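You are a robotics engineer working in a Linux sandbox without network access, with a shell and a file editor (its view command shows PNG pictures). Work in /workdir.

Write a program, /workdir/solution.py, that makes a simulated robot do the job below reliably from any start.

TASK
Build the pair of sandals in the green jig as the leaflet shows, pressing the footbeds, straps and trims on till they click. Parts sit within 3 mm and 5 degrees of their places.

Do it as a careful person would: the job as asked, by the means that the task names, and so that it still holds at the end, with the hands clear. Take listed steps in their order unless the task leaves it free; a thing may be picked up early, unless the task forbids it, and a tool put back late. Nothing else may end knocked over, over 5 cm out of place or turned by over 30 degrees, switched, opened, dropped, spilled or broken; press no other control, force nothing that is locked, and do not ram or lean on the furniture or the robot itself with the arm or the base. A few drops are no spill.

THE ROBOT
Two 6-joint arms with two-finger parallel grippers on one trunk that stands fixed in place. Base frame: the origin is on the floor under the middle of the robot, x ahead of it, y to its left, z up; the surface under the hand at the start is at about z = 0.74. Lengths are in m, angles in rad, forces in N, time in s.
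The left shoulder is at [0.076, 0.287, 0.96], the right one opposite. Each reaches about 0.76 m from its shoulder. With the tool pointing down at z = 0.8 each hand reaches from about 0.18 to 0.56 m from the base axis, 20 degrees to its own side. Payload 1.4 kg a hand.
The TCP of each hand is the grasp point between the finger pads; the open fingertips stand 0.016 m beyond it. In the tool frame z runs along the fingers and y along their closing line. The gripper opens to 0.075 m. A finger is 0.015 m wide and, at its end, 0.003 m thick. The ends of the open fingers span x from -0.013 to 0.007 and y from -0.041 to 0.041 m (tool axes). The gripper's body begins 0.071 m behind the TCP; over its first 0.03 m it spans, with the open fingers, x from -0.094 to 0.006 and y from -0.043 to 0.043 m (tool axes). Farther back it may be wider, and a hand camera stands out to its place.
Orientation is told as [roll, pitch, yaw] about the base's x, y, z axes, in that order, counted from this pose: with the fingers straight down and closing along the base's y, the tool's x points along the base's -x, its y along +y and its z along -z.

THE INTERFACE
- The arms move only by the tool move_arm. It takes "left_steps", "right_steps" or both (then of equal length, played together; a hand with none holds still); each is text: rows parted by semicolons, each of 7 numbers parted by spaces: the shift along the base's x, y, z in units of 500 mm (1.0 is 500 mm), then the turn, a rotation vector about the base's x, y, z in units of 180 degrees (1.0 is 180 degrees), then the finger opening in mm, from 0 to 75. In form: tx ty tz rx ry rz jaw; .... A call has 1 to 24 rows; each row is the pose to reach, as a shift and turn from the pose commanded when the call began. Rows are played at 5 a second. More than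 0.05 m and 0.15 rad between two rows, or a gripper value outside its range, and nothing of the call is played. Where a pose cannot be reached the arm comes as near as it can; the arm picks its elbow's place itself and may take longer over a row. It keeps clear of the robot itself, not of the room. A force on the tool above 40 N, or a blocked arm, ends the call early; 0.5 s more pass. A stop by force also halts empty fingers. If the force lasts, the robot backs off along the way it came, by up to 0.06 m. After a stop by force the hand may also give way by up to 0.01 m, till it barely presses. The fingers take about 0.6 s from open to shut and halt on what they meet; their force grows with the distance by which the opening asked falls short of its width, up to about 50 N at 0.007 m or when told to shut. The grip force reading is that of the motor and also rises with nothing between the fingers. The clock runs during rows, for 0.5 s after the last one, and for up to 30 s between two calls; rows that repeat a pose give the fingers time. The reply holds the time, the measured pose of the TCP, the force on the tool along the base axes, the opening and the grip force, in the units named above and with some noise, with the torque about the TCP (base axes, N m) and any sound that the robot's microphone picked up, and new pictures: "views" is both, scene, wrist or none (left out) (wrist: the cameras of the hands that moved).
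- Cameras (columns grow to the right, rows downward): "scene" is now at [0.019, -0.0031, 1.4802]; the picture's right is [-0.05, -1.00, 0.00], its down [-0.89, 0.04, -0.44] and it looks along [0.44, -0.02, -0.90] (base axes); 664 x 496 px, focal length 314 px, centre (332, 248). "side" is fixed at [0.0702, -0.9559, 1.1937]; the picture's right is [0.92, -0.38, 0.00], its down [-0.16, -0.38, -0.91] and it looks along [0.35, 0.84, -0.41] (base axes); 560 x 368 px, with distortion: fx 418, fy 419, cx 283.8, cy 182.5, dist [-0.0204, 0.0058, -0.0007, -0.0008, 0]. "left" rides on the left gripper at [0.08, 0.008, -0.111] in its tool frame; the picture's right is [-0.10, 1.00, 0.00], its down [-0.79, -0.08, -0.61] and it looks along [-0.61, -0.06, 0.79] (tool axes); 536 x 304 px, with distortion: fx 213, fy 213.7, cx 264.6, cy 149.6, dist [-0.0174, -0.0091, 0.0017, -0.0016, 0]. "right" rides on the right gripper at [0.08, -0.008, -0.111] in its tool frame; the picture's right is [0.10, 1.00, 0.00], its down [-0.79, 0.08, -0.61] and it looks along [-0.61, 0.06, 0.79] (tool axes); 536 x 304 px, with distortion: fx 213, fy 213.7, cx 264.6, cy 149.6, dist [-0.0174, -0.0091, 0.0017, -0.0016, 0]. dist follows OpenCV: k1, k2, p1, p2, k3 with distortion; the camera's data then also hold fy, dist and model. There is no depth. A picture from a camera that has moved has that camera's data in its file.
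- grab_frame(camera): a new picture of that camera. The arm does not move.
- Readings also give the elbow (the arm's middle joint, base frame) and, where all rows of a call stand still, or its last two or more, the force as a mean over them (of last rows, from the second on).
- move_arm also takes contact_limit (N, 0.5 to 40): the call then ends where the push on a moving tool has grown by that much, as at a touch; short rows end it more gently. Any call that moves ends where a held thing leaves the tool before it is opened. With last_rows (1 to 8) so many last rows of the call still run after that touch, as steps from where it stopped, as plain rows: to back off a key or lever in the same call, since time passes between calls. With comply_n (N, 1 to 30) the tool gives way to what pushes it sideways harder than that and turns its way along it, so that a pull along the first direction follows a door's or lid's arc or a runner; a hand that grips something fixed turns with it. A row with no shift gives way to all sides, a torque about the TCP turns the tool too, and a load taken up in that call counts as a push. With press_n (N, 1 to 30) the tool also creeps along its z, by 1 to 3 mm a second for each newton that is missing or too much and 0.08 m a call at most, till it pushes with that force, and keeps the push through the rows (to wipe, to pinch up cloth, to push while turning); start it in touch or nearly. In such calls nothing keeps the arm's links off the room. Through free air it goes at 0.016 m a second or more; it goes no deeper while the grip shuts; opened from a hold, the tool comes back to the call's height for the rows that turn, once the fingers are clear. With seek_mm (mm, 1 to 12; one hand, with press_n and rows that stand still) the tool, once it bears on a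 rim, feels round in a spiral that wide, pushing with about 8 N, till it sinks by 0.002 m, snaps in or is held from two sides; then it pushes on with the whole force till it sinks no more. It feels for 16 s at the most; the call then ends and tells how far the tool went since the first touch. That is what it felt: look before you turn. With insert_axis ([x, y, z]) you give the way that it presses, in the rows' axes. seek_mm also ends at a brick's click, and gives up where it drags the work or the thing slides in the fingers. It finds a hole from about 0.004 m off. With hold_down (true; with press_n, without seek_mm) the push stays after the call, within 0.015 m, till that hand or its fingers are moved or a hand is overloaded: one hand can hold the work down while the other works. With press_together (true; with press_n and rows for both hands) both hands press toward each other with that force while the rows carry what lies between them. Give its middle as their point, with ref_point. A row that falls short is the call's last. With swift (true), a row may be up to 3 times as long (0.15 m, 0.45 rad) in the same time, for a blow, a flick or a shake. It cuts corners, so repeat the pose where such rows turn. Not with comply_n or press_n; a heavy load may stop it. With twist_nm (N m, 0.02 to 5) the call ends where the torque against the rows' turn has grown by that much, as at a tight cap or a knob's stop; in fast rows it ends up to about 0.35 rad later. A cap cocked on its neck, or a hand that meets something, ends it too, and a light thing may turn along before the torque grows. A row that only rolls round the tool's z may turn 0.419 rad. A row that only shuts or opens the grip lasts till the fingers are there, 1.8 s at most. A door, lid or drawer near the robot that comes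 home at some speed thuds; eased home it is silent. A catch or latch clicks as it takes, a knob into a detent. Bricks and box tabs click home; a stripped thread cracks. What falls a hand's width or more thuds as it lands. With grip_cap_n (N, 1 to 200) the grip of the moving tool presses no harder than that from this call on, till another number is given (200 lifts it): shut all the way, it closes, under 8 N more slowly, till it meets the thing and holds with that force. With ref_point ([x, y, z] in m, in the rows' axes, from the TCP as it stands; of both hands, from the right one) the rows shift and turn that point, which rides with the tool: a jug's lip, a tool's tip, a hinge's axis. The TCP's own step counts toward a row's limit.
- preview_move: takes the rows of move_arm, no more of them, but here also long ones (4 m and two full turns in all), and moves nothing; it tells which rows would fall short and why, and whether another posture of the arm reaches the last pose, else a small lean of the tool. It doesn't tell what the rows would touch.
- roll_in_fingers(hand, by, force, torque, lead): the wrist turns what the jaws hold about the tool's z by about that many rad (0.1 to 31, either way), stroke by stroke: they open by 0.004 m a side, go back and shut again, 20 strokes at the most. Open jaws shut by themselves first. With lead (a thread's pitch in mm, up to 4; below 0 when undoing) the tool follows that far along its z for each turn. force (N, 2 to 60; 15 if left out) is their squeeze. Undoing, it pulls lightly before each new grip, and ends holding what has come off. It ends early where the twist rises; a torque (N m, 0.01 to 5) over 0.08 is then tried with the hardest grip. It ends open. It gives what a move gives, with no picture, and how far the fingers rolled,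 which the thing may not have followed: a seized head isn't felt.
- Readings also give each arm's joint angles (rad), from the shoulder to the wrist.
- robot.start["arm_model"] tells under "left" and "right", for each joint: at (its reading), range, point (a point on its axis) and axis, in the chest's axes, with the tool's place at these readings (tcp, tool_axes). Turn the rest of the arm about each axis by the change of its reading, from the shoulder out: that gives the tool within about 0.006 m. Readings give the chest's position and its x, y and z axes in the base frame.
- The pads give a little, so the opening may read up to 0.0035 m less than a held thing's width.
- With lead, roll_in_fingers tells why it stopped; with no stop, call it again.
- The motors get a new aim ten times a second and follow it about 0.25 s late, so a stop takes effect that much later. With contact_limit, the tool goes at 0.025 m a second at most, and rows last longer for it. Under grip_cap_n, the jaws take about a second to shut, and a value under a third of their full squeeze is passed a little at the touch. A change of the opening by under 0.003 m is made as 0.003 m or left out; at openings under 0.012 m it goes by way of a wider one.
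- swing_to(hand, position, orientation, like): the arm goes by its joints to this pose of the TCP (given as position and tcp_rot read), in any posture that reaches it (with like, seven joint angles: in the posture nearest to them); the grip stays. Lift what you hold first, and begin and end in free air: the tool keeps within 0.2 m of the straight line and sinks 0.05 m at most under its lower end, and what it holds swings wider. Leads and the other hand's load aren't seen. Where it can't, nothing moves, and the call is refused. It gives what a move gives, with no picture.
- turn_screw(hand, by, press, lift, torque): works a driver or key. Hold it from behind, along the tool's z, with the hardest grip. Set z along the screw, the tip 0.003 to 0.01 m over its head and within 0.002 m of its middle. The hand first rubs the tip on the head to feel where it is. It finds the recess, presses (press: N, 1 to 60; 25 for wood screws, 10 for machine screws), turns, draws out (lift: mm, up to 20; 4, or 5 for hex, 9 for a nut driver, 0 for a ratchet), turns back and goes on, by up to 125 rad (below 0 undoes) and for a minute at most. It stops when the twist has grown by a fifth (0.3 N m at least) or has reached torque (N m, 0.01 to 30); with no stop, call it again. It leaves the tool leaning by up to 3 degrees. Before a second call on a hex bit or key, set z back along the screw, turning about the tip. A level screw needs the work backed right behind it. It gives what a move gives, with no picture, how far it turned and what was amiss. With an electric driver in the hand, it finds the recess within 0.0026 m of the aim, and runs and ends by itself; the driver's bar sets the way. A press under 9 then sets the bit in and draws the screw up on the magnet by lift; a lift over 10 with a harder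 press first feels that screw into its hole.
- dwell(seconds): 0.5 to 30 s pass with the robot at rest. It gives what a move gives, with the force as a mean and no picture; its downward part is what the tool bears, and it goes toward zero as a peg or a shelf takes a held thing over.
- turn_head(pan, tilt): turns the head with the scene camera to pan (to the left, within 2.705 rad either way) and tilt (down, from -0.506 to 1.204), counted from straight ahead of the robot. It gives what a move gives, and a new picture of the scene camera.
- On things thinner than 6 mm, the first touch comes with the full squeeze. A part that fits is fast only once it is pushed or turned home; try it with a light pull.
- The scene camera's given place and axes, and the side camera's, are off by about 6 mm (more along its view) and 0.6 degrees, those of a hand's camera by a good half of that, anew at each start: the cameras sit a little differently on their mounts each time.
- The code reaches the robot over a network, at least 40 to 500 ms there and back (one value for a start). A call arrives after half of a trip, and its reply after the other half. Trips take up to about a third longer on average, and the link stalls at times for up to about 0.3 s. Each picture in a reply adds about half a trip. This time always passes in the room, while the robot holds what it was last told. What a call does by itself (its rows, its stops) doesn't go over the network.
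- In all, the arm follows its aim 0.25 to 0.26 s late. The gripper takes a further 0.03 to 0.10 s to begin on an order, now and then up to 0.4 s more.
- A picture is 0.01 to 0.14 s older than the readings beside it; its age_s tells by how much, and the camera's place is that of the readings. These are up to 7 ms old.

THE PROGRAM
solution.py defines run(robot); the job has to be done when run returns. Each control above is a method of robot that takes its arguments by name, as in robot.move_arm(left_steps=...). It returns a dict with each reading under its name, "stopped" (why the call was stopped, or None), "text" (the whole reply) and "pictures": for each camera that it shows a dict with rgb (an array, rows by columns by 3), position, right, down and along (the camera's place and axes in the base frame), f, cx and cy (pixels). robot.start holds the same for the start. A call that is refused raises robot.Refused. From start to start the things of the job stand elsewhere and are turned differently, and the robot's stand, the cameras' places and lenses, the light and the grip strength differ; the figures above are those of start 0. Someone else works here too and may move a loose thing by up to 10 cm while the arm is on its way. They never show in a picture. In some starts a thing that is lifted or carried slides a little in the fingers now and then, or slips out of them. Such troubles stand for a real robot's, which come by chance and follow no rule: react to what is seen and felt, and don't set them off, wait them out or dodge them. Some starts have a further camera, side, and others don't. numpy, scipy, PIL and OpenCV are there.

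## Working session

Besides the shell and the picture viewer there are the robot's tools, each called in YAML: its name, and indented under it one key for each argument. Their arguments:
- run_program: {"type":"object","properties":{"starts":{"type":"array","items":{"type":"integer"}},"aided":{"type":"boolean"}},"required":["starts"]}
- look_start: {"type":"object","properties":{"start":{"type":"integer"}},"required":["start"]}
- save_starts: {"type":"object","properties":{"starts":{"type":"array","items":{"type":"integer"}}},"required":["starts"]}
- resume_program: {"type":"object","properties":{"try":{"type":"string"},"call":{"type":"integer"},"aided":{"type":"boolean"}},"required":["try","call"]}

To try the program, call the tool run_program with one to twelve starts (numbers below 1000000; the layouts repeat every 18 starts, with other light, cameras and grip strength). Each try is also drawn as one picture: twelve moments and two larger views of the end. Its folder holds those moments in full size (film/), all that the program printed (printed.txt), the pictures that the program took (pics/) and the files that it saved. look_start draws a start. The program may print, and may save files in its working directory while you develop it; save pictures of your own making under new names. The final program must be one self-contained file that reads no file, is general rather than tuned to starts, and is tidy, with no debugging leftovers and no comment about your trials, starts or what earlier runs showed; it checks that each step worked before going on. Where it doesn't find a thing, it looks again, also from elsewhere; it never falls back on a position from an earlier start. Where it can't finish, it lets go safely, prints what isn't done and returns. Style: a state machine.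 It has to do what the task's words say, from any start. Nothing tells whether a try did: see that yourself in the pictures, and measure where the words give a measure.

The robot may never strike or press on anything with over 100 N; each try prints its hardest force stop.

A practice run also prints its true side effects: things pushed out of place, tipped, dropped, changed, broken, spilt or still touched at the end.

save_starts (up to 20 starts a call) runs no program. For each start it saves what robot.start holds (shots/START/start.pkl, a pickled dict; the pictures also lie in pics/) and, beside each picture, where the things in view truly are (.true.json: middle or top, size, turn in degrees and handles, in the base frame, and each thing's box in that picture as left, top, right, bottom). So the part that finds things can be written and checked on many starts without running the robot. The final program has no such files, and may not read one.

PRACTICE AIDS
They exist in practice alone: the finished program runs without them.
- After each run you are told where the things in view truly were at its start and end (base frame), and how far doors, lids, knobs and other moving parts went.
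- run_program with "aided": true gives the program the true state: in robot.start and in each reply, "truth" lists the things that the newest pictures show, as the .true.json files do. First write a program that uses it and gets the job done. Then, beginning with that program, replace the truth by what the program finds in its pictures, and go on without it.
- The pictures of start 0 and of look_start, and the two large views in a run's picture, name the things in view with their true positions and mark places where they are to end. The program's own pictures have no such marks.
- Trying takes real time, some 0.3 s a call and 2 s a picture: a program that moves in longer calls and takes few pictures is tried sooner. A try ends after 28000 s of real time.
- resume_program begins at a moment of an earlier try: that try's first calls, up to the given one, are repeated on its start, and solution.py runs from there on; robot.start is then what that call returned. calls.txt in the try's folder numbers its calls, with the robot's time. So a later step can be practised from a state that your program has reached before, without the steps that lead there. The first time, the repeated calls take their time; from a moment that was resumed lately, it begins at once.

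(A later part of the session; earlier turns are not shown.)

```bash
cd /workdir && ls runs | tail -20 && grep -v "    fit" runs/027_start11/trace.txt | cut -c1-150 | head -300
```

```text
012_start3
013_start3
014_start3
015_start3
016_start3
017_start3
018_start3
019_start3
020_start3
021_start3
022_start3
023_start3
023_start7
024_start3
025_start3
026_start3
027_start11
027_start12
027_start3
027_start7
   5   11s survey missing flower dome cpu 25
  35  112s calibrate missing flower buckle dome cpu 27
  37  141s search missing buckle cpu 2
  40  152s search missing  cpu 1
  40  152s search missing  cpu 0
  40  152s choose outsole side 1 arm 1 at [570.1 162.4 757.5] tilt 37 cpu 0
  42  157s approach  cpu 1
  46  164s     lower [ 0.2 -0.2 -0.1 -1.8 -0.4  0.4]
  49  170s take  cpu 0
  50  170s inspect fit w=7.2 cpu 0
  53  174s     measure [-2.2 -0.9 16.3  4.   5.9 -3.8]
  56  177s     measure [-1.7  0.6  8.6  5.1 10.8  0.5]
  58  179s align  cpu 0
  60  185s     measure [-4.3  2.7  3.4  7.7 16.3  3.7]
  61  188s insert snaps 0 cpu 0
  63  189s     measure [-0.4  1.9 16.9  5.5 -0.5  4.8]
  65  191s     measure [-0.6 -0.2 12.8 -6.4 -7.9  1.1]
  67  193s align  cpu 0
  69  199s     measure [-4.5  2.7  3.   9.4 22.3  8.1]
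  70  202s insert snaps 0 cpu 0
  72  203s     measure [ 0.1  0.5 17.3 -0.6 -6.7  0.1]
  76  207s     measure [-0.6  0.2  9.4 -0.1 -4.3  4.4]
  78  210s align  cpu 0
  80  216s     measure [-4.1  0.5  2.9 11.  24.1 12.7]
  81  218s insert snaps 0 cpu 0
  83  220s     measure [-1.7  0.1 15.7  2.7  3.2 -0.3]
  85  221s     measure [ 0.2 -1.  12.1 -2.1 -8.6  0. ]
  86  223s align  cpu 0
  88  229s     measure [-3.1  1.7  3.   0.  22.3 11.6]
  88  229s !! insert the outsole does not go into its place
  88  229s insert snaps 0 cpu 0
  88  229s recover  cpu 0
  89  229s inspect fit w=7.3 cpu 0
  92  233s     measure [-1.5  1.6 17.2 -2.   2.2  5.2]
  95  236s     measure [ 0.2  1.4 10.3  1.8 -1.2  0.3]
  96  238s align  cpu 0
  98  244s     measure [-2.7  1.5  3.   4.  18.6  7.9]
  99  247s insert snaps 0 cpu 0
 101  248s     measure [ 0.7 -0.3 17.9 -4.4 -6.5  2.8]
 104  251s     measure [ 0.7 -0.1 12.2  1.  -2.7 -0.9]
 105  252s align  cpu 0
 107  258s     measure [-2.6  1.8  2.9  7.8 19.9  8.8]
 108  261s insert snaps 0 cpu 0
 110  262s     measure [-1.1 -0.3 14.6  1.1  3.1 -0.5]
 114  266s     measure [-1.2 -0.8  9.  -0.5 -3.9  3.5]
 115  268s align  cpu 0
 117  273s     measure [-4.1  2.3  3.1  9.  24.5  8.6]
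 118  276s insert snaps 0 cpu 0
 120  277s     measure [-1.7  0.1 16.3  0.3  4.6 -3.3]
 123  280s     measure [-1.4  0.3 11.5  1.  -2.3 -0.3]
 126  284s align  cpu 0
 128  289s     measure [-0.3  1.2  0.7  6.   7.9 -8. ]
 129  292s insert snaps 0 cpu 0
 131  295s release  cpu 0
 132  295s verify [ 0.  -0.   0.3 -2.3  0.7  0. ] cpu 0
 132  295s search missing  cpu 0
 132  295s choose outsole side -1 arm -1 at [ 543.3 -227.9  757.5] tilt 29 cpu 1
 136  310s approach  cpu 1
 139  315s     lower [ 1.   0.8  0.   2.3 -2.5  1.4]
 142  322s take  cpu 0
 143  322s inspect fit w=7.2 cpu 0
 146  326s     measure [-1.5 -0.7 14.9 -0.2 10.6 -4.9]
 148  328s     measure [-1.2 -1.4  8.8 -4.3  9.7 -0.3]
 151  331s align  cpu 0
 153  337s     measure [-6.8 -1.6  2.2 -2.  32.4 -7.4]
 154  339s insert snaps 0 cpu 0
 156  343s release  cpu 0
 157  343s !! verify the outsole does not sit in its place
 157  343s verify [ -5.   -0.9   0.7   9.2  17.2 -14.4] cpu 0
 157  343s recover  cpu 0
 157  343s search missing  cpu 0
 157  343s choose outsole side -1 arm -1 at [ 539.6 -103.7  766. ] tilt 28 cpu 0
 159  347s approach  cpu 1
 164  354s     lower [-0.8 -0.7 -2.5 -1.2 -0.2 -1. ]
 167  360s take  cpu 0
 168  360s inspect fit w=7.2 cpu 0
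 171  364s     measure [-2.2 -1.7 18.8 -3.3 -0.8  1.4]
 174  367s     measure [-1.5 -0.4  8.5 -2.6  4.   0.1]
 175  368s align  cpu 0
 177  374s     measure [-2.7 -1.   1.1  1.9  7.8 -2.3]
 178  376s insert snaps 0 cpu 0
 180  380s release  cpu 0
 181  380s verify [ 0.   0.   0.5  9.5 -0.6 -0. ] cpu 0
 181  380s search missing  cpu 0
 181  380s choose cork side -1 arm 1 at [610.8 271.8 750. ] tilt 29 cpu 2
 186  397s approach  cpu 1
 190  403s     lower [-0.1 -0.4 -1.   1.9 -2.6  0.7]
 193  409s take  cpu 0
 194  409s inspect rest w=56.3 cpu 1
 200  423s rest  cpu 0
 200  423s choose cork side -1 arm 1 at [540.2 243.9 750. ] tilt 37 cpu 0
 203  431s approach  cpu 1
 207  437s     lower [ 0.4 -0.1  0.   1.5  1.5 -3.7]
 210  443s take  cpu 0
 211  443s inspect fit w=56.3 cpu 1
 214  451s     measure [-4.8 -3.  37.5  0.6 11.1 -5.2]
 218  455s     measure [-1.1 -0.9 31.2  1.4 -4.1 -1.5]
 220  458s align  cpu 1
 222  464s     measure [-1.9  0.3 14.   4.5 21.2 -5.7]
 223  467s insert snaps 0 cpu 0
 225  471s release  cpu 0
 226  471s verify [-0.5 -1.   0.9 -0.  -1.3 -7.8] cpu 0
 226  471s search missing  cpu 0
 226  471s choose cork side 1 arm -1 at [ 538.5 -353.7  750. ] tilt 29 cpu 0
 230  485s approach  cpu 1
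 236  493s     lower [-1.   1.5 -1.5 -1.6  2.8  1.2]
 239  500s take  cpu 0
 240  500s inspect fit w=55.6 cpu 0
 243  505s     measure [-5.5  1.1 36.5  0.7 15.7  4.3]
 247  509s     measure [-0.7 -1.3 30.7 -0.5 -1.  -2.3]
 248  511s align  cpu 0
 250  516s     measure [ -4.   -3.1  16.6 -15.5  16.8   0.2]
 251  519s insert snaps 0 cpu 0
 253  523s release  cpu 0
 254  523s !! verify the cork does not sit in its place
 254  523s verify [-2.4 -1.5  0.6  7.5  4.3 -0.4] cpu 0
 254  523s recover  cpu 0
 254  523s search missing  cpu 0
 254  523s choose cork side 1 arm 1 at [545.2  15.8 767.5] tilt 29 cpu 0
 259  539s approach  cpu 1
 263  545s     lower [-1.2  0.4 -1.7  1.2  6.9 -1.3]
 266  551s take  cpu 0
 267  551s inspect fit w=55.6 cpu 0
 270  555s     measure [-3.1 -1.3 36.6 -0.4 12.4  6.2]
 273  558s     measure [-1.8  0.2 31.1  7.8  6.4 -1.7]
 276  562s align  cpu 1
 278  567s     measure [-3.3  0.8 16.7  1.3 15.  -1.8]
 279  571s insert snaps 0 cpu 0
 281  575s release  cpu 0
 282  575s !! verify the cork does not sit in its place
 282  575s verify [-2.7  0.2  0.7 -2.9  6.   3.4] cpu 0
 282  575s recover  cpu 0
 282  575s search missing  cpu 0
 282  575s choose cork side 1 arm -1 at [544.5  17.9 767.7] tilt 29 cpu 0
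 287  590s approach  cpu 1
 291  596s     lower [-0.1 -0.8 -2.  -3.7 -1.  -2.5]
 294  602s take  cpu 0
 295  602s inspect fit w=55.6 cpu 0
 298  606s     measure [-2.9 -1.3 37.2 -4.8 12.4 -0.5]
 300  608s     measure [-1.3 -0.6 29.3 -7.6  8.3  0.1]
 302  611s align  cpu 0
 304  616s     measure [ -4.3  -2.8  17.2 -13.1  15.8  -2.8]
 305  619s insert snaps 0 cpu 0
 307  623s release  cpu 0
 308  623s !! verify the cork does not sit in its place
 308  623s verify [-2.3 -1.5  0.6  8.   5.  -6. ] cpu 0
 308  623s recover  cpu 0
 308  623s search missing  cpu 0
 308  623s choose cork side 1 arm 1 at [544.9  15.6 767.6] tilt 20 cpu 0
 313  639s approach  cpu 1
 316  644s     lower [-0.2  1.  -0.1 -1.1  1.5  1.7]
 319  650s take  cpu 0
 320  650s inspect fit w=55.6 cpu 0
 323  654s     measure [-2.4  0.4 37.6  0.1  9.4  3.9]
 325  656s     measure [-1.5  0.5 29.5  2.2  7.2  3.3]
 326  658s align  cpu 0
 328  663s     measure [-3.5  0.9 16.8 11.5 10.1 -0.9]
 329  666s insert snaps 0 cpu 0
 331  671s release  cpu 0
 332  671s !! verify the cork does not sit in its place
 332  671s verify [-3.   0.2  0.7 -5.3  9.3 -1.7] cpu 0
 332  671s recover  cpu 0
 332  671s search missing  cpu 0
 332  671s choose cork side 1 arm 1 at [544.4  17.5 767.7] tilt 36 cpu 0
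 334  673s approach  cpu 1
 337  678s     lower [ 0.3 -1.1  1.  -4.8 -8.5 -1.4]
 340  685s take  cpu 0
 341  685s inspect fit w=55.5 cpu 0
 344  688s     measure [-2.9  1.3 36.5  4.7  5.4 -1.2]
 347  691s     measure [-0.6 -0.3 29.5  1.9  2.9  4.2]
 348  693s align  cpu 0
 350  699s     measure [-2.9 -0.9 21.6 -3.7  5.  -5.5]
 351  702s insert snaps 0 cpu 0
 353  706s release  cpu 0
 354  706s !! verify the cork does not sit in its place
 354  706s verify [-2.2 -1.3  0.4 -0.5  4.2 -3.1] cpu 0
 354  706s recover  cpu 0
 354  706s search missing  cpu 0
 354  706s choose cork side 1 arm -1 at [544.3  16.4 767.4] tilt 37 cpu 0
 359  722s approach  cpu 1
 364  729s     lower [ 0.9 -0.9 -1.4 -0.1 -3.7 -1.3]
 367  736s take  cpu 0
 368  736s inspect fit w=55.6 cpu 0
 371  740s     measure [-2.3 -0.7 37.1  1.3  9.8  3.4]
 375  744s     measure [-0.7 -0.9 30.6 -6.1  1.3 -2.5]
 378  748s align  cpu 1
 380  753s     measure [-4.1 -2.9 17.1 -5.4 17.3 -3.6]
 381  756s insert snaps 0 cpu 0
 383  760s release  cpu 0
 384  760s verify [-1.3 -0.9  0.6 -6.3  2.   3. ] cpu 0
 384  760s search missing  cpu 0
 384  760s choose footbed side -1 arm -1 at [ 598.3 -516.3  745.2] tilt 20 cpu 0
 386  766s approach  cpu 1
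 392  774s     lower [ 1.1  1.3 -0.5 -0.7 -3.7  2.4]
 395  780s take  cpu 0
 396  780s inspect fit w=55.6 cpu 0
 399  785s     measure [-3.1  2.9 21.3  2.1 12.9  3.5]
 403  789s     measure [-1.1 -0.8  8.4 -4.  -0.4 -2.4]
 404  791s align  cpu 0
 406  797s     measure [-2.4 -0.9  3.7  2.4  8.5 -1. ]
 406  797s insert snaps 0 cpu 0
 407  799s     bear_down 6 snaps 0 [ 2.3  1.   1.4  2.2 -5.7 -0.4] f [1.9 0.8 4.9]
 408  801s     bear_down 11 snaps 0 [ 2.2  0.9  1.4  2.1 -6.1 -0.5] f [5.1 1.9 3.6]
 409  803s     bear_down 16 snaps 0 [ 1.7  0.7  1.   2.3 -6.1 -3.7] f [-0.6 -0.5  2.5]
 410  806s     bear_down 22 snaps 1 [ 1.7  0.8 -0.5  3.1 -6.7 -2.9] f [-2.6 -1.   2.7]
 411  808s     bear_down 0.5 snaps 1 [ 1.4  0.6 -0.5  2.4 -4.4 -2.7] f [-0.1  0.  -1. ]
 411  808s press snaps 1 cpu 0
 413  812s release  cpu 0
 414  812s verify [-2.3 -0.3  2.7  3.  10.8 -5.3] cpu 0
 414  812s search missing  cpu 0
 414  812s choose footbed side 1 arm 1 at [633.8 470.4 745.3] tilt 37 cpu 2
 417  826s approach  cpu 1
 422  839s drag  cpu 0
 422  839s choose footbed side 1 arm 1 at [562.7 408.3 745.2] tilt 0 cpu 1
 424  844s approach  cpu 1
 424  844s choose footbed side 1 arm 1 at [579.1 429.1 745.3] tilt 10 cpu 2
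 427  855s approach  cpu 1
 430  866s drag  cpu 0
 430  866s choose footbed side 1 arm 1 at [578.  381.8 745.3] tilt 20 cpu 0
 432  869s approach  cpu 1
 432  869s choose footbed side 1 arm 1 at [579.3 394.5 745.3] tilt 0 cpu 1
 435  878s approach  cpu 1
 438  883s     lower [-0.8  0.4  0.7 -0.7  5.  -1.6]
 441  889s take  cpu 0
 442  889s inspect rest w=55.5 cpu 1
 449  906s rest  cpu 0
 449  906s choose footbed side 1 arm 1 at [546.  268.6 745.3] tilt 20 cpu 0
 452  914s approach  cpu 1
 455  918s     lower [ 0.  -1.2  0.3  1.5  2.  -3.1]
 458  925s take  cpu 0
 459  925s inspect fit w=55.6 cpu 0
 462  930s     measure [-1.1  0.3 18.1  5.8  4.2  3.6]
 464  932s     measure [-1.5  0.6 10.7  5.2  5.3  3.2]
 467  936s align  cpu 1
 469  942s     measure [-0.7 -0.1  1.4  3.5  8.9 -0.8]
 469  942s insert snaps 0 cpu 0
 470  944s     bear_down 6 snaps 0 [-0.4 -0.5  0.6  1.2  1.1 -0.8] f [ 1.2 -1.4  4.2]
 471  946s     bear_down 11 snaps 0 [ 0.5 -0.6  0.6 -2.2  0.9  1.4] f [ 4.  -2.7  5.9]
 472  948s     bear_down 16 snaps 0 [ 0.1 -1.7  0.4 -2.6 -4.2 -0.3] f [ 4.9 -2.3  6.3]
 473  951s     bear_down 22 snaps 1 [ 0.2 -0.4 -0.3 -3.1  5.9  1. ] f [ 5.5 -3.2  6.1]
 474  953s     bear_down 0.5 snaps 1 [ 0.8 -0.4 -0.7 -4.2  1.   0.6] f [ 4.  -2.1 -0.7]
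 474  953s press snaps 1 cpu 0
 476  957s release  cpu 0
 477  957s verify [-0.9 -0.5  0.6  4.   8.1 -0.3] cpu 0
 477  957s search missing  cpu 0
 477  957s choose toe side 1 arm 1 at [361.6 428.7 752. ] tilt 15 cpu 1
 479  962s approach  cpu 1
 482  967s     lower [ 0.4  0.6  0.8 -0.3  5.4  4.3]
 485  974s take  cpu 0
 486  974s inspect pass w=3.0 cpu 1
 500 1009s hand_over  cpu 1
 501 1009s inspect rest w=63.1 cpu 1
 507 1023s rest  cpu 0
 507 1023s choose toe side 1 arm 1 at [366.8  64.8 761. ] tilt 45 cpu 0
 511 1036s approach  cpu 1
 515 1042s     lower [ 0.5  0.   0.8  4.6  1.9 -0.3]
 518 1048s take  cpu 0
 519 1048s inspect fit w=63.1 cpu 0
 522 1053s     measure [ 1.5 -0.  23.  -5.3  3.5 -2.4]
 525 1056s     measure [ 0.7  1.4 12.2 -3.2  3.4  3. ]
 526 1058s align  cpu 1
 528 1064s     measure [-1.3  0.3  2.6 10.9  3.1 -3.2]
 528 1064s insert snaps 0 cpu 0
 529 1066s     bear_down 6 snaps 0 [-0.6 -0.5 -1.   2.8  1.4 -2.5] f [-0.7  0.5  6.6]
 530 1068s     bear_down 11 snaps 0 [-0.2  0.1 -0.8  1.9  5.5 -0.5] f [-5.5  3.3  6.4]
 531 1071s     bear_down 16 snaps 0 [ 0.2 -0.2 -0.4  2.9  4.6 -1.1] f [-2.1  1.9  4.9]
 532 1076s     bear_down 22 snaps 1 [ 0.1 -0.9 -1.3 -0.4  5.3 -2.6] f [ 3.1 -0.7  4.9]
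 533 1078s     bear_down 0.5 snaps 1 [ 1.1 -0.5 -1.7 -2.7 -0.9 -1. ] f [-0.9  1.  -1.7]
 533 1078s press snaps 1 cpu 0
 535 1082s release  cpu 0
 536 1082s verify [-0.5  0.2  0.2  3.5  7.8 -1.4] cpu 0
 536 1082s search missing  cpu 0
 536 1082s choose toe side -1 arm 1 at [ 384.1 -250.7  752. ] tilt 42 cpu 1
 538 1087s approach  cpu 1
 544 1096s     lower [ 1.3  0.2 -1.   1.  -3.9  5.9]
 547 1101s take  cpu 0
 548 1101s inspect pass w=2.4 cpu 1
 561 1133s hand_over  cpu 1
 562 1133s inspect fit w=63.1 cpu 0
 565 1138s     measure [-0.1 -0.4 20.3 -0.  -1.6  6.7]
 567 1140s     measure [-1.9 -0.9 11.1 -3.4  1.5  7.3]
 570 1144s align  cpu 1
 572 1150s     measure [ 0.7 -0.5  1.8  2.9  5.5 -1.3]
 572 1150s insert snaps 0 cpu 0
 573 1152s     bear_down 6 snaps 0 [ 2.6  0.9  1.4  2.7 -9.1 -1.8] f [2.1 0.5 5.7]
 574 1154s     bear_down 11 snaps 0 [ 2.7  0.6  1.7  0.5 -8.7 -1.7] f [ 0.7 -1.2  3.4]
 575 1157s     bear_down 16 snaps 0 [ 2.7  0.3  1.1 -2.3 -5.3 -3.2] f [-0.7 -0.7  4.7]
 576 1162s     bear_down 22 snaps 0 [  2.8  -0.4   0.5  -4.  -10.3  -5.8] f [-2.4 -1.2  4.4]
 577 1168s     bear_down 28 snaps 1 [  3.1   0.2  -0.   -0.  -12.7  -4.8] f [5.  1.1 3.3]
 578 1169s     bear_down 0.5 snaps 1 [ 1.9 -0.  -0.9 -1.4 -6.3 -3.6] f [-0.5 -0.8  0. ]
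 578 1169s press snaps 1 cpu 0
 580 1173s release  cpu 0
 581 1173s verify [ 1.3 -0.3  0.6 -1.6 14.1 -5.2] cpu 0
 581 1173s search missing  cpu 0
 581 1173s choose instep side -1 arm -1 at [ 356.1 -371.3  753. ] tilt 0 cpu 1
 583 1179s approach  cpu 1
 586 1184s     lower [-0.  -0.4 -0.2 -2.1  4.6  1.2]
 589 1190s take  cpu 0
 590 1190s inspect pass w=2.5 cpu 2
 604 1226s hand_over  cpu 1
```

```bash
cd /workdir; cat src/c_mesh.py
```

```text
# ---------------------------------------------------------------- surfaces

class Shape:
    """A triangle mesh with a colour for each face, made of lofts and flat marks."""

    def __init__(self, pieces, metal=None):
        points, faces, colours = [], [], []
        for vertices, triangles, material in pieces:
            faces.append(np.array(triangles) + sum(map(len, points)))
            points.append(vertices)
            colours += [material] * len(triangles)
        self.points, self.faces = np.vstack(points), np.vstack(faces)
        self.colours = np.array([COLOURS[material] for material in colours])
        self.metal, self.shiny = metal, np.array(colours) == str(metal)
        corners = self.points[self.faces]
        normals = np.cross(corners[:, 1] - corners[:, 0], corners[:, 2] - corners[:, 0])
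        self.normals = normals / np.maximum(norm(normals), 1e-15)[:, None]
        owners = {}
        for index, face in enumerate(self.faces.tolist()):
            for pair in zip(face, face[1:] + face[:1]):
                owners.setdefault(tuple(sorted(pair)), []).append(index)
        self.edges = np.array(list(owners))
        self.edge_faces = np.array([(found[0], found[-1]) for found in owners.values()])
        first, second = self.edge_faces.T
        self.sharp = (first == second) | ((self.normals[first] * self.normals[second]).sum(1) < 0.6)

    def shades(self, placement, eye):
        """Each face's colour, lit from above, as a share of the bench's colour; a metal mirrors the room."""
        normals, sight = self.normals @ placement[:3, :3].T, placement[:3, 3] - eye
        rise, top, wall = normals[:, 2:], self.colours[:, 0], self.colours[:, 1]
        shades = np.where(rise > 0, wall + (top - wall) * rise, wall * (1 + 0.3 * rise))
        if self.metal:
            mirrored = (sight[2] - 2 * (normals @ sight) * normals[:, 2])[self.shiny] / norm(sight)
            shades[self.shiny] = np.transpose([np.interp(mirrored, MIRROR_RISES, row) for row in zip(*MIRRORS[self.metal])])
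        return shades


def fan(ring):
    """Triangles that fill a simple polygon in the xy plane, by clipping its ears."""
    def area(a, b, c):
        return (b[0] - a[0]) * (c[1] - a[1]) - (b[1] - a[1]) * (c[0] - a[0])

    left = list(range(len(ring)))
    sense = np.sign(sum(area(ring[0], a, b) for a, b in zip(ring[1:], ring[2:])))
    triangles = []
    while len(left) > 3:
        for k in range(len(left)):
            ear = [left[k - 1], left[k], left[(k + 1) % len(left)]]
            a, b, c = ring[ear]
            if sense * area(a, b, c) > 0 and not any(
                    min(sense * area(*side, ring[i]) for side in ((a, b), (b, c), (c, a))) > 0
                    for i in left if i not in ear):
                break
        triangles.append(ear)
        left.remove(ear[1])
    return np.array(triangles + [left])


def loft(rings, material, capped=True):
    """A solid through rings of equally many points, given in mm."""
    rings = np.array(rings, float) * MM
    count, size = rings.shape[:2]
    cap = fan(rings[0]) if size > 4 else np.array([[0, 1, 2], [0, 2, 3]])
    triangles = [*cap[:, ::-1], *(cap + (count - 1) * size)] if capped else []
    for ring, k in itertools.product(range(count - 1), range(size)):
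        a, b = ring * size + k, ring * size + (k + 1) % size
        triangles += [(a, b, b + size), (a, b + size, a + size)]
    points, triangles = rings.reshape(-1, 3), np.array(triangles)
    inside_out = np.linalg.det(points[triangles]).sum() < 0
    return points, triangles[:, ::-1] if inside_out else triangles, material


def level(outline, height):
    return np.c_[outline, np.full(len(outline), height)]


def prism(outline, bottom, top, material):
    return loft([level(outline, bottom), level(outline, top)], material)


def mark(outline, height, material):
    """A flat patch that faces up, just over a surface."""
    points = level(outline, height + 0.05) * MM
    triangles = fan(points)
    a, b, c = points[triangles[0]]
    return points, triangles if np.cross(b - a, c - a)[2] > 0 else triangles[:, ::-1], material


def circle(radius, centre=(0, 0), corners=12):
    angles = np.arange(corners) * 2 * np.pi / corners
    return np.c_[np.cos(angles), np.sin(angles)] * radius + centre


def rectangle(x0, x1, y0, y1):
    return np.array([(x0, y0), (x1, y0), (x1, y1), (x0, y1)], float)


def turned_solid(profile, centre, material, corners=12):
    """A solid of revolution from (radius, height) pairs."""
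    return loft([level(circle(r, centre, corners), z) for r, z in profile], material)


def border(line, width, closed=False):
    """The line moved to its right by `width`, with mitred corners."""
    ends = (line[-1], line[0]) if closed else (2 * line[0] - line[1], 2 * line[-1] - line[-2])
    steps = np.diff(np.vstack([ends[0], line, ends[1]]), axis=0)
    normals = steps[:, ::-1] * (1, -1) / norm(steps)[:, None]
    mitres = (normals[1:] + normals[:-1]) / (1 + (normals[1:] * normals[:-1]).sum(1))[:, None]
    return line + mitres * np.reshape(width, (-1, 1))
```

```bash
cd /workdir && grep -v "    fit" runs/027_start11/trace.txt | cut -c1-130 | sed -n '300,620p' | grep -v "approach\|search missing  cpu\|take  cpu\|release"
```

```text
 604 1226s hand_over  cpu 1
 605 1226s inspect rest w=61.6 cpu 2
 611 1239s rest  cpu 0
 611 1239s choose instep side -1 arm -1 at [344.9 117.9 768.9] tilt 27 cpu 0
 618 1257s     lower [ 0.4  0.5  0.6  2.4 -2.7 -4. ]
 622 1263s inspect fit w=61.8 cpu 0
 625 1268s     measure [ -2.7  -0.1  21.1  -0.7   2.8 -10.3]
 628 1271s     measure [-2.3 -0.3 11.5 -1.4  3.2 -8.1]
 631 1275s align  cpu 1
 633 1281s     measure [-1.7 -0.6  2.9 -4.6  5.3  4.1]
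 633 1281s insert snaps 0 cpu 0
 634 1283s     bear_down 6 snaps 0 [  1.1   0.6   0.1   5.1 -10.1   0.2] f [-4.4 -1.5  3.9]
 635 1285s     bear_down 11 snaps 0 [  2.    0.8   1.2   3.9 -10.9   1.2] f [4.1 1.4 6.5]
 636 1288s     bear_down 16 snaps 0 [ 1.9  0.7  0.9  2.3 -6.4  1.1] f [-3.4 -1.5  4.4]
 637 1292s     bear_down 22 snaps 1 [ 2.1  0.8  0.1  3.3 -8.5  1.7] f [1.  0.8 5.5]
 638 1293s     bear_down 0.5 snaps 1 [ 0.7  0.3 -1.2  2.1 -4.1  1.5] f [-3.5 -1.4  0.7]
 638 1293s press snaps 1 cpu 0
 641 1297s verify [-0.9 -0.   1.4 -3.4  6.4 11.4] cpu 0
 641 1297s choose instep side 1 arm -1 at [348.2 213.  753.1] tilt 30 cpu 1
 646 1308s     lower [-0.4 -0.5  0.4 -1.4 -3.  -2.4]
 650 1314s inspect pass w=2.4 cpu 2
 662 1344s hand_over  cpu 1
 663 1344s inspect fit w=61.8 cpu 0
 666 1350s     measure [ 0.1  0.7 19.3  1.4 -6.8 -8. ]
 668 1352s     measure [  0.5   0.2  15.5  -1.2 -10.7  -0.6]
 669 1354s align  cpu 1
 671 1359s     measure [-1.5  0.1  2.8 13.  13.3 10.8]
 671 1359s insert snaps 0 cpu 0
 672 1362s     bear_down 6 snaps 0 [-0.5 -0.4  0.2  2.2  1.2  0.6] f [-0.3 -0.3  5.3]
 673 1364s     bear_down 11 snaps 0 [ 0.  -0.3 -0.3 -0.4 -3.2  2.1] f [-2.7  2.6  6.1]
 674 1366s     bear_down 16 snaps 1 [-0.  -0.2 -1.2 -0.2 -1.   4.1] f [-3.9  2.4  4.5]
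 675 1368s     bear_down 0.5 snaps 1 [ 0.  -0.9 -1.9 -1.9 -1.6  4.3] f [-5.2  3.8  0.4]
 675 1368s press snaps 1 cpu 0
 678 1372s verify [-1.5 -0.2  1.2  0.7  7.5 14.2] cpu 0
 678 1372s choose ankle side 1 arm 1 at [468.1 410.5 751. ] tilt 45 cpu 1
 683 1383s     lower [-1.1 -0.3 -0.3 -4.7  5.2  3. ]
 687 1389s inspect rest w=61.3 cpu 2
 693 1403s rest  cpu 0
 693 1403s choose ankle side 1 arm 1 at [516.4 180.1 777.9] tilt 18 cpu 0
 700 1416s     lower [-0.4  0.5 -2.8  1.5  2.9  1.5]
 704 1422s inspect fit w=61.3 cpu 0
 707 1428s     measure [ 0.2  0.3 21.1  2.1 -2.   3.8]
 709 1430s     measure [-0.6  0.2 12.3 -0.3 -3.3  6. ]
 710 1432s align  cpu 1
 712 1437s     measure [-0.9  0.1  2.2 12.3 -6.8  0.9]
 712 1437s insert snaps 0 cpu 0
 713 1439s     bear_down 6 snaps 0 [-0.3 -0.9  0.2  0.2  1.2 -0.3] f [-0.5  1.1  5.8]
 714 1441s     bear_down 11 snaps 0 [-0.3 -0.9 -0.1 -2.8 -1.  -1.1] f [-1.9  0.6  6.4]
 715 1443s     bear_down 16 snaps 1 [-0.  -1.  -0.7 -3.6  7.5 -1.9] f [0.4 0.4 4.2]
 716 1445s     bear_down 0.5 snaps 1 [ 0.3 -1.2 -1.7 -3.7  3.  -2. ] f [-1.3  1.  -0.6]
 716 1445s press snaps 1 cpu 0
 719 1449s verify [-0.1 -0.  -0.1 -3.1 10.4  3.9] cpu 0
 719 1449s choose ankle side -1 arm -1 at [ 388.2 -479.8  751. ] tilt 45 cpu 1
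 726 1467s     lower [-0.9  0.7 -0.1  4.   3.2  1.1]
 730 1473s inspect rest w=61.3 cpu 2
 737 1489s rest  cpu 0
 737 1489s choose ankle side -1 arm -1 at [ 517.  -390.   777.9] tilt 9 cpu 0
 742 1497s     lower [ 0.6  0.3  0.8 -5.7  2.8 -1.3]
 746 1503s inspect fit w=61.1 cpu 0
 749 1509s     measure [-0.7  1.7 21.8 -3.2 -5.6 -5.7]
 751 1511s     measure [  0.5   1.1  15.   -1.8 -15.7  -0.8]
 752 1513s align  cpu 1
 754 1519s     measure [-0.4 -0.4  1.6  4.6  4.3  3.2]
 754 1519s insert snaps 0 cpu 0
 755 1521s     bear_down 6 snaps 0 [ 1.3  0.4  0.3  3.  -4.1  1.8] f [1.  1.1 6.3]
 756 1522s     bear_down 11 snaps 0 [ 0.7  0.  -0.3  1.8 -3.2  1.2] f [-4.  -0.9  5.3]
 757 1524s     bear_down 16 snaps 0 [ 1.4  0.2  0.3  1.8 -3.9  1.5] f [-3.7 -1.3  4.1]
 758 1527s     bear_down 22 snaps 1 [ 1.3  0.2 -1.1  1.7 -4.2  1.1] f [-4.6 -1.   5.3]
 759 1528s     bear_down 0.5 snaps 1 [ 0.6 -0.3 -1.2 -0.3 -2.4  0.1] f [-0.8  0.2  0.9]
 759 1528s press snaps 1 cpu 0
 762 1532s verify [-0.2 -0.2 -0.6 -1.9 11.  -1.2] cpu 0
 762 1532s choose flower side -1 arm -1 at [344.5 -55.5 744.9] tilt 37 cpu 0
 768 1544s     lower [ 0.  -0.5  0.2  4.8  3.5  1.9]
 772 1550s inspect fit w=25.8 cpu 1
 775 1556s     measure [  0.2  -1.1  18.3  -5.2  -3.6 -10.7]
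 777 1558s     measure [-0.3  0.8 11.3  1.1  1.8 -2.7]
 779 1561s align  cpu 1
 780 1567s insert snaps 1 cpu 0
 781 1568s     bear_down 6 snaps 1 [ 2.   0.4  1.7 -0.2 -7.8  3.8] f [1.4 0.5 3.9]
 782 1570s     bear_down 0.5 snaps 1 [ 0.8 -0.6  1.3 -3.8 -6.2  1.3] f [ 5.  2. -1.]
 782 1570s press snaps 1 cpu 0
 785 1574s verify [ -0.5  -0.1   0.6  22.5 -12.4  -9.4] cpu 1
 785 1574s choose flower side 1 arm 1 at [397.2  73.5 744.9] tilt 44 cpu 0
 792 1592s     lower [-1.1  0.4 -1.5  7.4  5.1 -1. ]
 796 1598s inspect fit w=25.5 cpu 1
 799 1604s     measure [-1.7 -2.3 15.8  2.9  0.2 -3.3]
 802 1606s     measure [-0.4 -1.1 11.3 -6.9 -3.2 -6.2]
 805 1610s align  cpu 1
 807 1616s     measure [ 0.2 -0.1  3.2 -3.7  9.2  0.4]
 808 1620s insert snaps 0 cpu 0
 810 1620s     measure [ 0.3  0.9 16.5 -2.1 -3.2  0.5]
 812 1622s     measure [ 0.4  0.8 12.2 -1.8 -0.6  0.8]
 813 1624s align  cpu 1
 815 1630s     measure [ 0.1  0.1  3.3 -2.9  0.3  3.8]
 816 1633s insert snaps 0 cpu 0
 818 1634s     measure [-0.6  0.3 14.1  2.4  1.2 -1.3]
 821 1638s     measure [ 0.4 -0.1 11.6 -3.8 -0.2  4.3]
 822 1639s align  cpu 1
 824 1645s     measure [ 0.4 -0.4  3.1 -1.9 -5.5 13.1]
 825 1648s insert snaps 0 cpu 0
 827 1649s     measure [-1.8 -0.5 15.9 -2.9 -1.3 -1.9]
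 830 1652s     measure [-0.6 -1.3 11.1 -3.4 -1.5 -3.2]
 831 1654s align  cpu 1
 833 1660s     measure [ 0.2 -0.2  3.4 -1.8 -3.7  5. ]
 833 1660s !! insert the flower does not go into its place
 833 1660s insert snaps 0 cpu 0
 833 1660s recover  cpu 0
 836 1667s !! inspect there is no way to go on with the flower
 836 1667s inspect  cpu 1
 836 1667s recover  cpu 0
 838 1671s search missing flower cpu 1
 840 1678s search missing flower cpu 1
 842 1683s search missing flower cpu 1
 846 1695s search missing flower cpu 1
 848 1699s search missing flower cpu 1
 850 1704s search missing flower cpu 1
 852 1709s search missing flower cpu 1
 854 1714s search missing flower cpu 1
 857 1724s search missing flower cpu 1
 859 1728s search missing flower cpu 1
 861 1732s search missing flower cpu 1
 863 1737s search missing flower cpu 1
 863 1737s search missing flower cpu 0
 863 1737s choose buckle side 1 arm 1 at [408.3 177.8 744.4] tilt 37 cpu 0
 868 1745s     lower [-0.7  0.4 -0.   1.8  1.8  0. ]
 872 1751s inspect fit w=32.7 cpu 1
 875 1756s     measure [-0.5  1.7 18.8  5.9 -6.9  6.1]
 878 1760s     measure [-0.4  0.1 10.  11.2  1.5  0.7]
 879 1762s align  cpu 1
 881 1767s     measure [-2.2 -0.1  3.4  4.  15.7  0. ]
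 882 1770s insert snaps 0 cpu 0
 884 1771s     measure [-0.9  0.2 15.7  3.6  4.2  0.6]
 886 1773s     measure [ 0.5 -0.7 11.7 -0.7 -0.4  0.8]
 887 1775s align  cpu 1
 889 1781s     measure [-2.1  0.8  3.3  3.   2.4 -0.7]
 890 1784s insert snaps 0 cpu 0
 892 1785s     measure [-0.2 -0.4 16.4 -3.3 -6.1 -1.8]
 894 1787s     measure [-0.3 -0.1  7.6  1.9 -0.3 -0.4]
 895 1789s align  cpu 1
 897 1794s     measure [-1.   0.1  3.3 -0.9  2.3  2.9]
 898 1798s insert snaps 0 cpu 0
 900 1799s     measure [ 0.2 -0.3 16.2 -0.7 -5.3 -1. ]
 902 1800s     measure [-0.3 -0.3 10.8 -1.  -0.6 -2.5]
 903 1802s align  cpu 1
 905 1808s     measure [-1.6  0.8  3.3  6.9  3.6  4.3]
 905 1808s !! insert the buckle does not go into its place
 905 1808s insert snaps 0 cpu 0
 905 1808s recover  cpu 0
 906 1808s inspect fit w=32.7 cpu 1
 909 1813s     measure [-1.6 -1.4 13.6  8.8  8.7 -0.6]
 912 1816s     measure [-0.5 -1.8  9.6  1.2 -6.8 -0.1]
 913 1818s align  cpu 1
 915 1824s     measure [-0.5  1.1  2.9 -7.6 -5.   8. ]
 916 1826s insert snaps 0 cpu 0
 918 1828s     measure [-0.2  1.3 13.8 -0.8 13.4  2.4]
 921 1830s     measure [ 0.9  1.1 11.2  1.6 -5.5  2.9]
 922 1832s align  cpu 1
 924 1838s     measure [-2.2 -0.5  2.9 -3.8 -6.5  0.4]
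 925 1841s insert snaps 0 cpu 0
 927 1842s     measure [-0.7 -1.3 17.1  0.6  2.5 -3. ]
 930 1845s     measure [ 0.  -0.9  9.9 -2.4 -3.7 -0.8]
 932 1848s align  cpu 1
 934 1854s     measure [-0.9  1.2  3.   3.9 -0.9  2.4]
 935 1856s insert snaps 0 cpu 0
 937 1857s     measure [ 0.6  1.  18.4 -1.8 -1.7  3.6]
 939 1859s     measure [ 0.3  1.2 10.1 -1.9  0.4  5.4]
 942 1863s align  cpu 1
 944 1869s     measure [-0.9  2.1  2.9  4.4 -3.2  5.9]
 944 1869s !! insert the buckle does not go into its place
 944 1869s insert snaps 0 cpu 0
 944 1869s recover  cpu 0
 945 1869s inspect fit w=32.7 cpu 1
 948 1874s     measure [  1.4   0.3  18.5  -7.6 -10.5   5.1]
 950 1876s     measure [-0.5  1.7  8.  -0.   0.9  4.2]
 953 1880s align  cpu 1
 955 1885s     measure [-2.3 -0.6  5.7  4.8  2.5  5.9]
 956 1888s insert snaps 0 cpu 0
 958 1890s     measure [-1.4 -1.7 18.3  3.6  0.1  0.1]
 962 1894s     measure [-1.7 -1.   7.8 -1.1  2.3  0.1]
 965 1898s align  cpu 1
 967 1904s     measure [-0.7  1.   5.6  1.8  1.6  0.4]
 968 1906s insert snaps 0 cpu 0
 970 1908s     measure [ 0.   1.2 14.7  0.4  5.9  0.9]
 974 1912s     measure [-1.   2.1  6.5  4.3  1.7 -1. ]
 975 1914s align  cpu 1
 977 1919s     measure [-0.7  0.9  5.5  5.7 -1.8  6. ]
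 978 1922s insert snaps 0 cpu 0
 980 1923s     measure [-0.7 -0.7 17.1  7.   3.3  2.9]
 982 1925s     measure [ 0.2 -1.7 12.  -4.1  1.3  1.8]
 983 1927s align  cpu 1
 985 1933s     measure [-1.5  0.7  5.4 -2.2 -2.7 -3.6]
 985 1933s !! insert the buckle does not go into its place
 985 1933s insert snaps 0 cpu 0
 985 1933s recover  cpu 0
 990 1946s !! inspect there is no way to go on with the buckle
 990 1946s inspect  cpu 1
 990 1946s recover  cpu 0
 992 1950s search missing flower buckle cpu 2
 994 1956s search missing flower cpu 2
 997 1968s search missing flower cpu 1
 999 1972s search missing flower cpu 1
1003 1985s search missing flower cpu 1
1005 1992s search missing flower cpu 1
1007 1997s search missing flower cpu 1
1009 2001s search missing flower cpu 1
1012 2012s search missing flower cpu 1
1014 2016s search missing flower cpu 1
1016 2021s search missing flower cpu 1
1020 2034s search missing flower cpu 1
1020 2034s search missing flower cpu 0
1020 2034s choose buckle side 1 arm 1 at [522.8 103.8 744.4] tilt 37 cpu 0
1022 2040s recover  cpu 0
1024 2045s search missing flower cpu 2
1026 2052s search missing flower cpu 1
1028 2057s search missing flower cpu 1
1030 2062s search missing flower cpu 1
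1034 2075s search missing flower cpu 1
1037 2084s search missing flower cpu 1
1039 2090s search missing flower cpu 1
1041 2095s search missing flower cpu 1
1044 2105s search missing flower cpu 1
1046 2109s search missing flower cpu 1
1048 2114s search missing flower cpu 1
1052 2126s search missing flower cpu 1
1052 2126s search missing flower cpu 0
1052 2126s choose buckle side 1 arm 1 at [524.3 103.4 744.4] tilt 44 cpu 0
1059 2139s     lower [-0.2  0.1 -0.2 -0.1 -1.1 -3. ]
1063 2145s inspect fit w=32.5 cpu 1
1066 2152s     measure [ 0.6  2.3 16.  -1.1 -9.1 -2. ]
1069 2155s     measure [-0.7  0.8  6.9 11.3 -8.2  6. ]
1072 2159s align  cpu 1
1074 2165s     measure [-1.3  0.6  0.9  3.6 10.2 -1.4]
1074 2165s insert snaps 0 cpu 0
1075 2167s     bear_down 6 snaps 0 [ 0.4 -0.7  1.  -2.3 -2.3 -1.1] f [ 1.1 -1.6  7. ]
1076 2169s     bear_down 11 snaps 0 [ 0.4 -1.2  1.7 -3.5 -1.8 -2.4] f [ 3.1 -2.2  4.2]
1077 2173s     bear_down 16 snaps 0 [ 1.6  0.5  1.5 -7.3 -4.7  0.6] f [ 3.  -2.1  5.7]
1078 2177s     bear_down 22 snaps 0 [ 1.7 -0.4  1.3 -4.9 -4.6  0.8] f [-2.   1.   4.1]
1079 2183s     bear_down 28 snaps 1 [ 0.9 -0.6  0.4 -3.6  0.8  1.8] f [-0.7  0.7  3.9]
1080 2184s     bear_down 0.5 snaps 1 [ 0.6 -0.7 -0.3 -5.7 -0.1  2.7] f [-0.1  0.7 -2.3]
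1080 2184s press snaps 1 cpu 0
1083 2188s verify [-1.6  0.2 -0.6  0.7 -6.8 25.7] cpu 1
1083 2188s search missing flower cpu 0
1083 2188s choose buckle side -1 arm -1 at [339.4   2.2 744.4] tilt 29 cpu 0
1091 2208s     lower [-0.5 -0.7 -0.2  2.9  6.8  1.7]
1095 2215s inspect fit w=32.5 cpu 1
1098 2222s     measure [ -1.1  -1.   14.8   6.2  -0.4 -12.3]
1100 2223s     measure [-0.5 -1.  12.2  9.8  2.5 -6.7]
1101 2225s align  cpu 1
1103 2231s     measure [ -4.9  -1.   -0.5 -13.6  18.1  -1.3]
1103 2231s insert snaps 0 cpu 0
1104 2233s     bear_down 6 snaps 0 [ 1.7  0.7  1.1  3.6 -9.   0.6] f [2.5 1.1 7.9]
1105 2235s     bear_down 11 snaps 0 [ 1.4  0.4  0.7  3.1 -9.  -0.9] f [-1.1 -0.7  5. ]
1106 2237s     bear_down 16 snaps 0 [ 1.  -0.1  1.3 -0.5 -4.5 -2. ] f [4.8 1.9 6.2]
1107 2241s     bear_down 22 snaps 0 [ 0.9 -0.8 -0.4 -5.  -3.7 -2.9] f [1.7 0.5 6.1]
1108 2245s     bear_down 28 snaps 0 [ 0.2 -1.2 -1.7 -8.5 -5.9 -2.4] f [-1.5  0.3  5.1]
1110 2249s press snaps 0 cpu 0
1113 2253s !! verify the buckle does not sit in its place
1113 2253s verify [ -4.7  -3.7   1.1 -13.1  -9.8   6.7] cpu 1
1113 2253s recover  cpu 0
1115 2258s search missing flower buckle cpu 2
1117 2263s search missing flower buckle cpu 2
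1119 2269s search missing flower buckle cpu 2
1122 2278s search missing flower buckle cpu 1
1125 2289s search missing flower buckle cpu 1
1127 2295s search missing flower buckle cpu 1
1129 2301s search missing flower buckle cpu 2
1132 2311s search missing flower buckle cpu 1
1134 2318s search missing flower buckle cpu 2
1137 2327s search missing flower buckle cpu 1
1140 2339s search missing flower buckle cpu 1
1142 2344s search missing flower buckle cpu 1
1142 2344s search missing flower buckle cpu 0
1142 2344s choose dome side -1 arm -1 at [ 393.  -164.4  746. ] tilt 20 cpu 0
1148 2356s     lower [-1.2  0.   0.1 -2.6  2.3  2.9]
1152 2362s inspect fit w=14.7 cpu 0
1155 2368s     measure [ 0.4 -1.5 17.3 -5.1  6.5 -4.4]
1157 2370s     measure [-1.1 -1.1  8.7 -3.3  2.5 -1.5]
1158 2372s align  cpu 1
1160 2377s     measure [-1.1 -0.5  8.1  8.9 -7.5 -5.2]
1161 2380s insert snaps 0 cpu 0
1163 2381s     measure [-2.1 -0.1 15.1 -5.9  5.2  3.3]
1165 2383s     measure [-2.6  0.4  8.5  0.8  4.3 -2.6]
1167 2386s align  cpu 1
```

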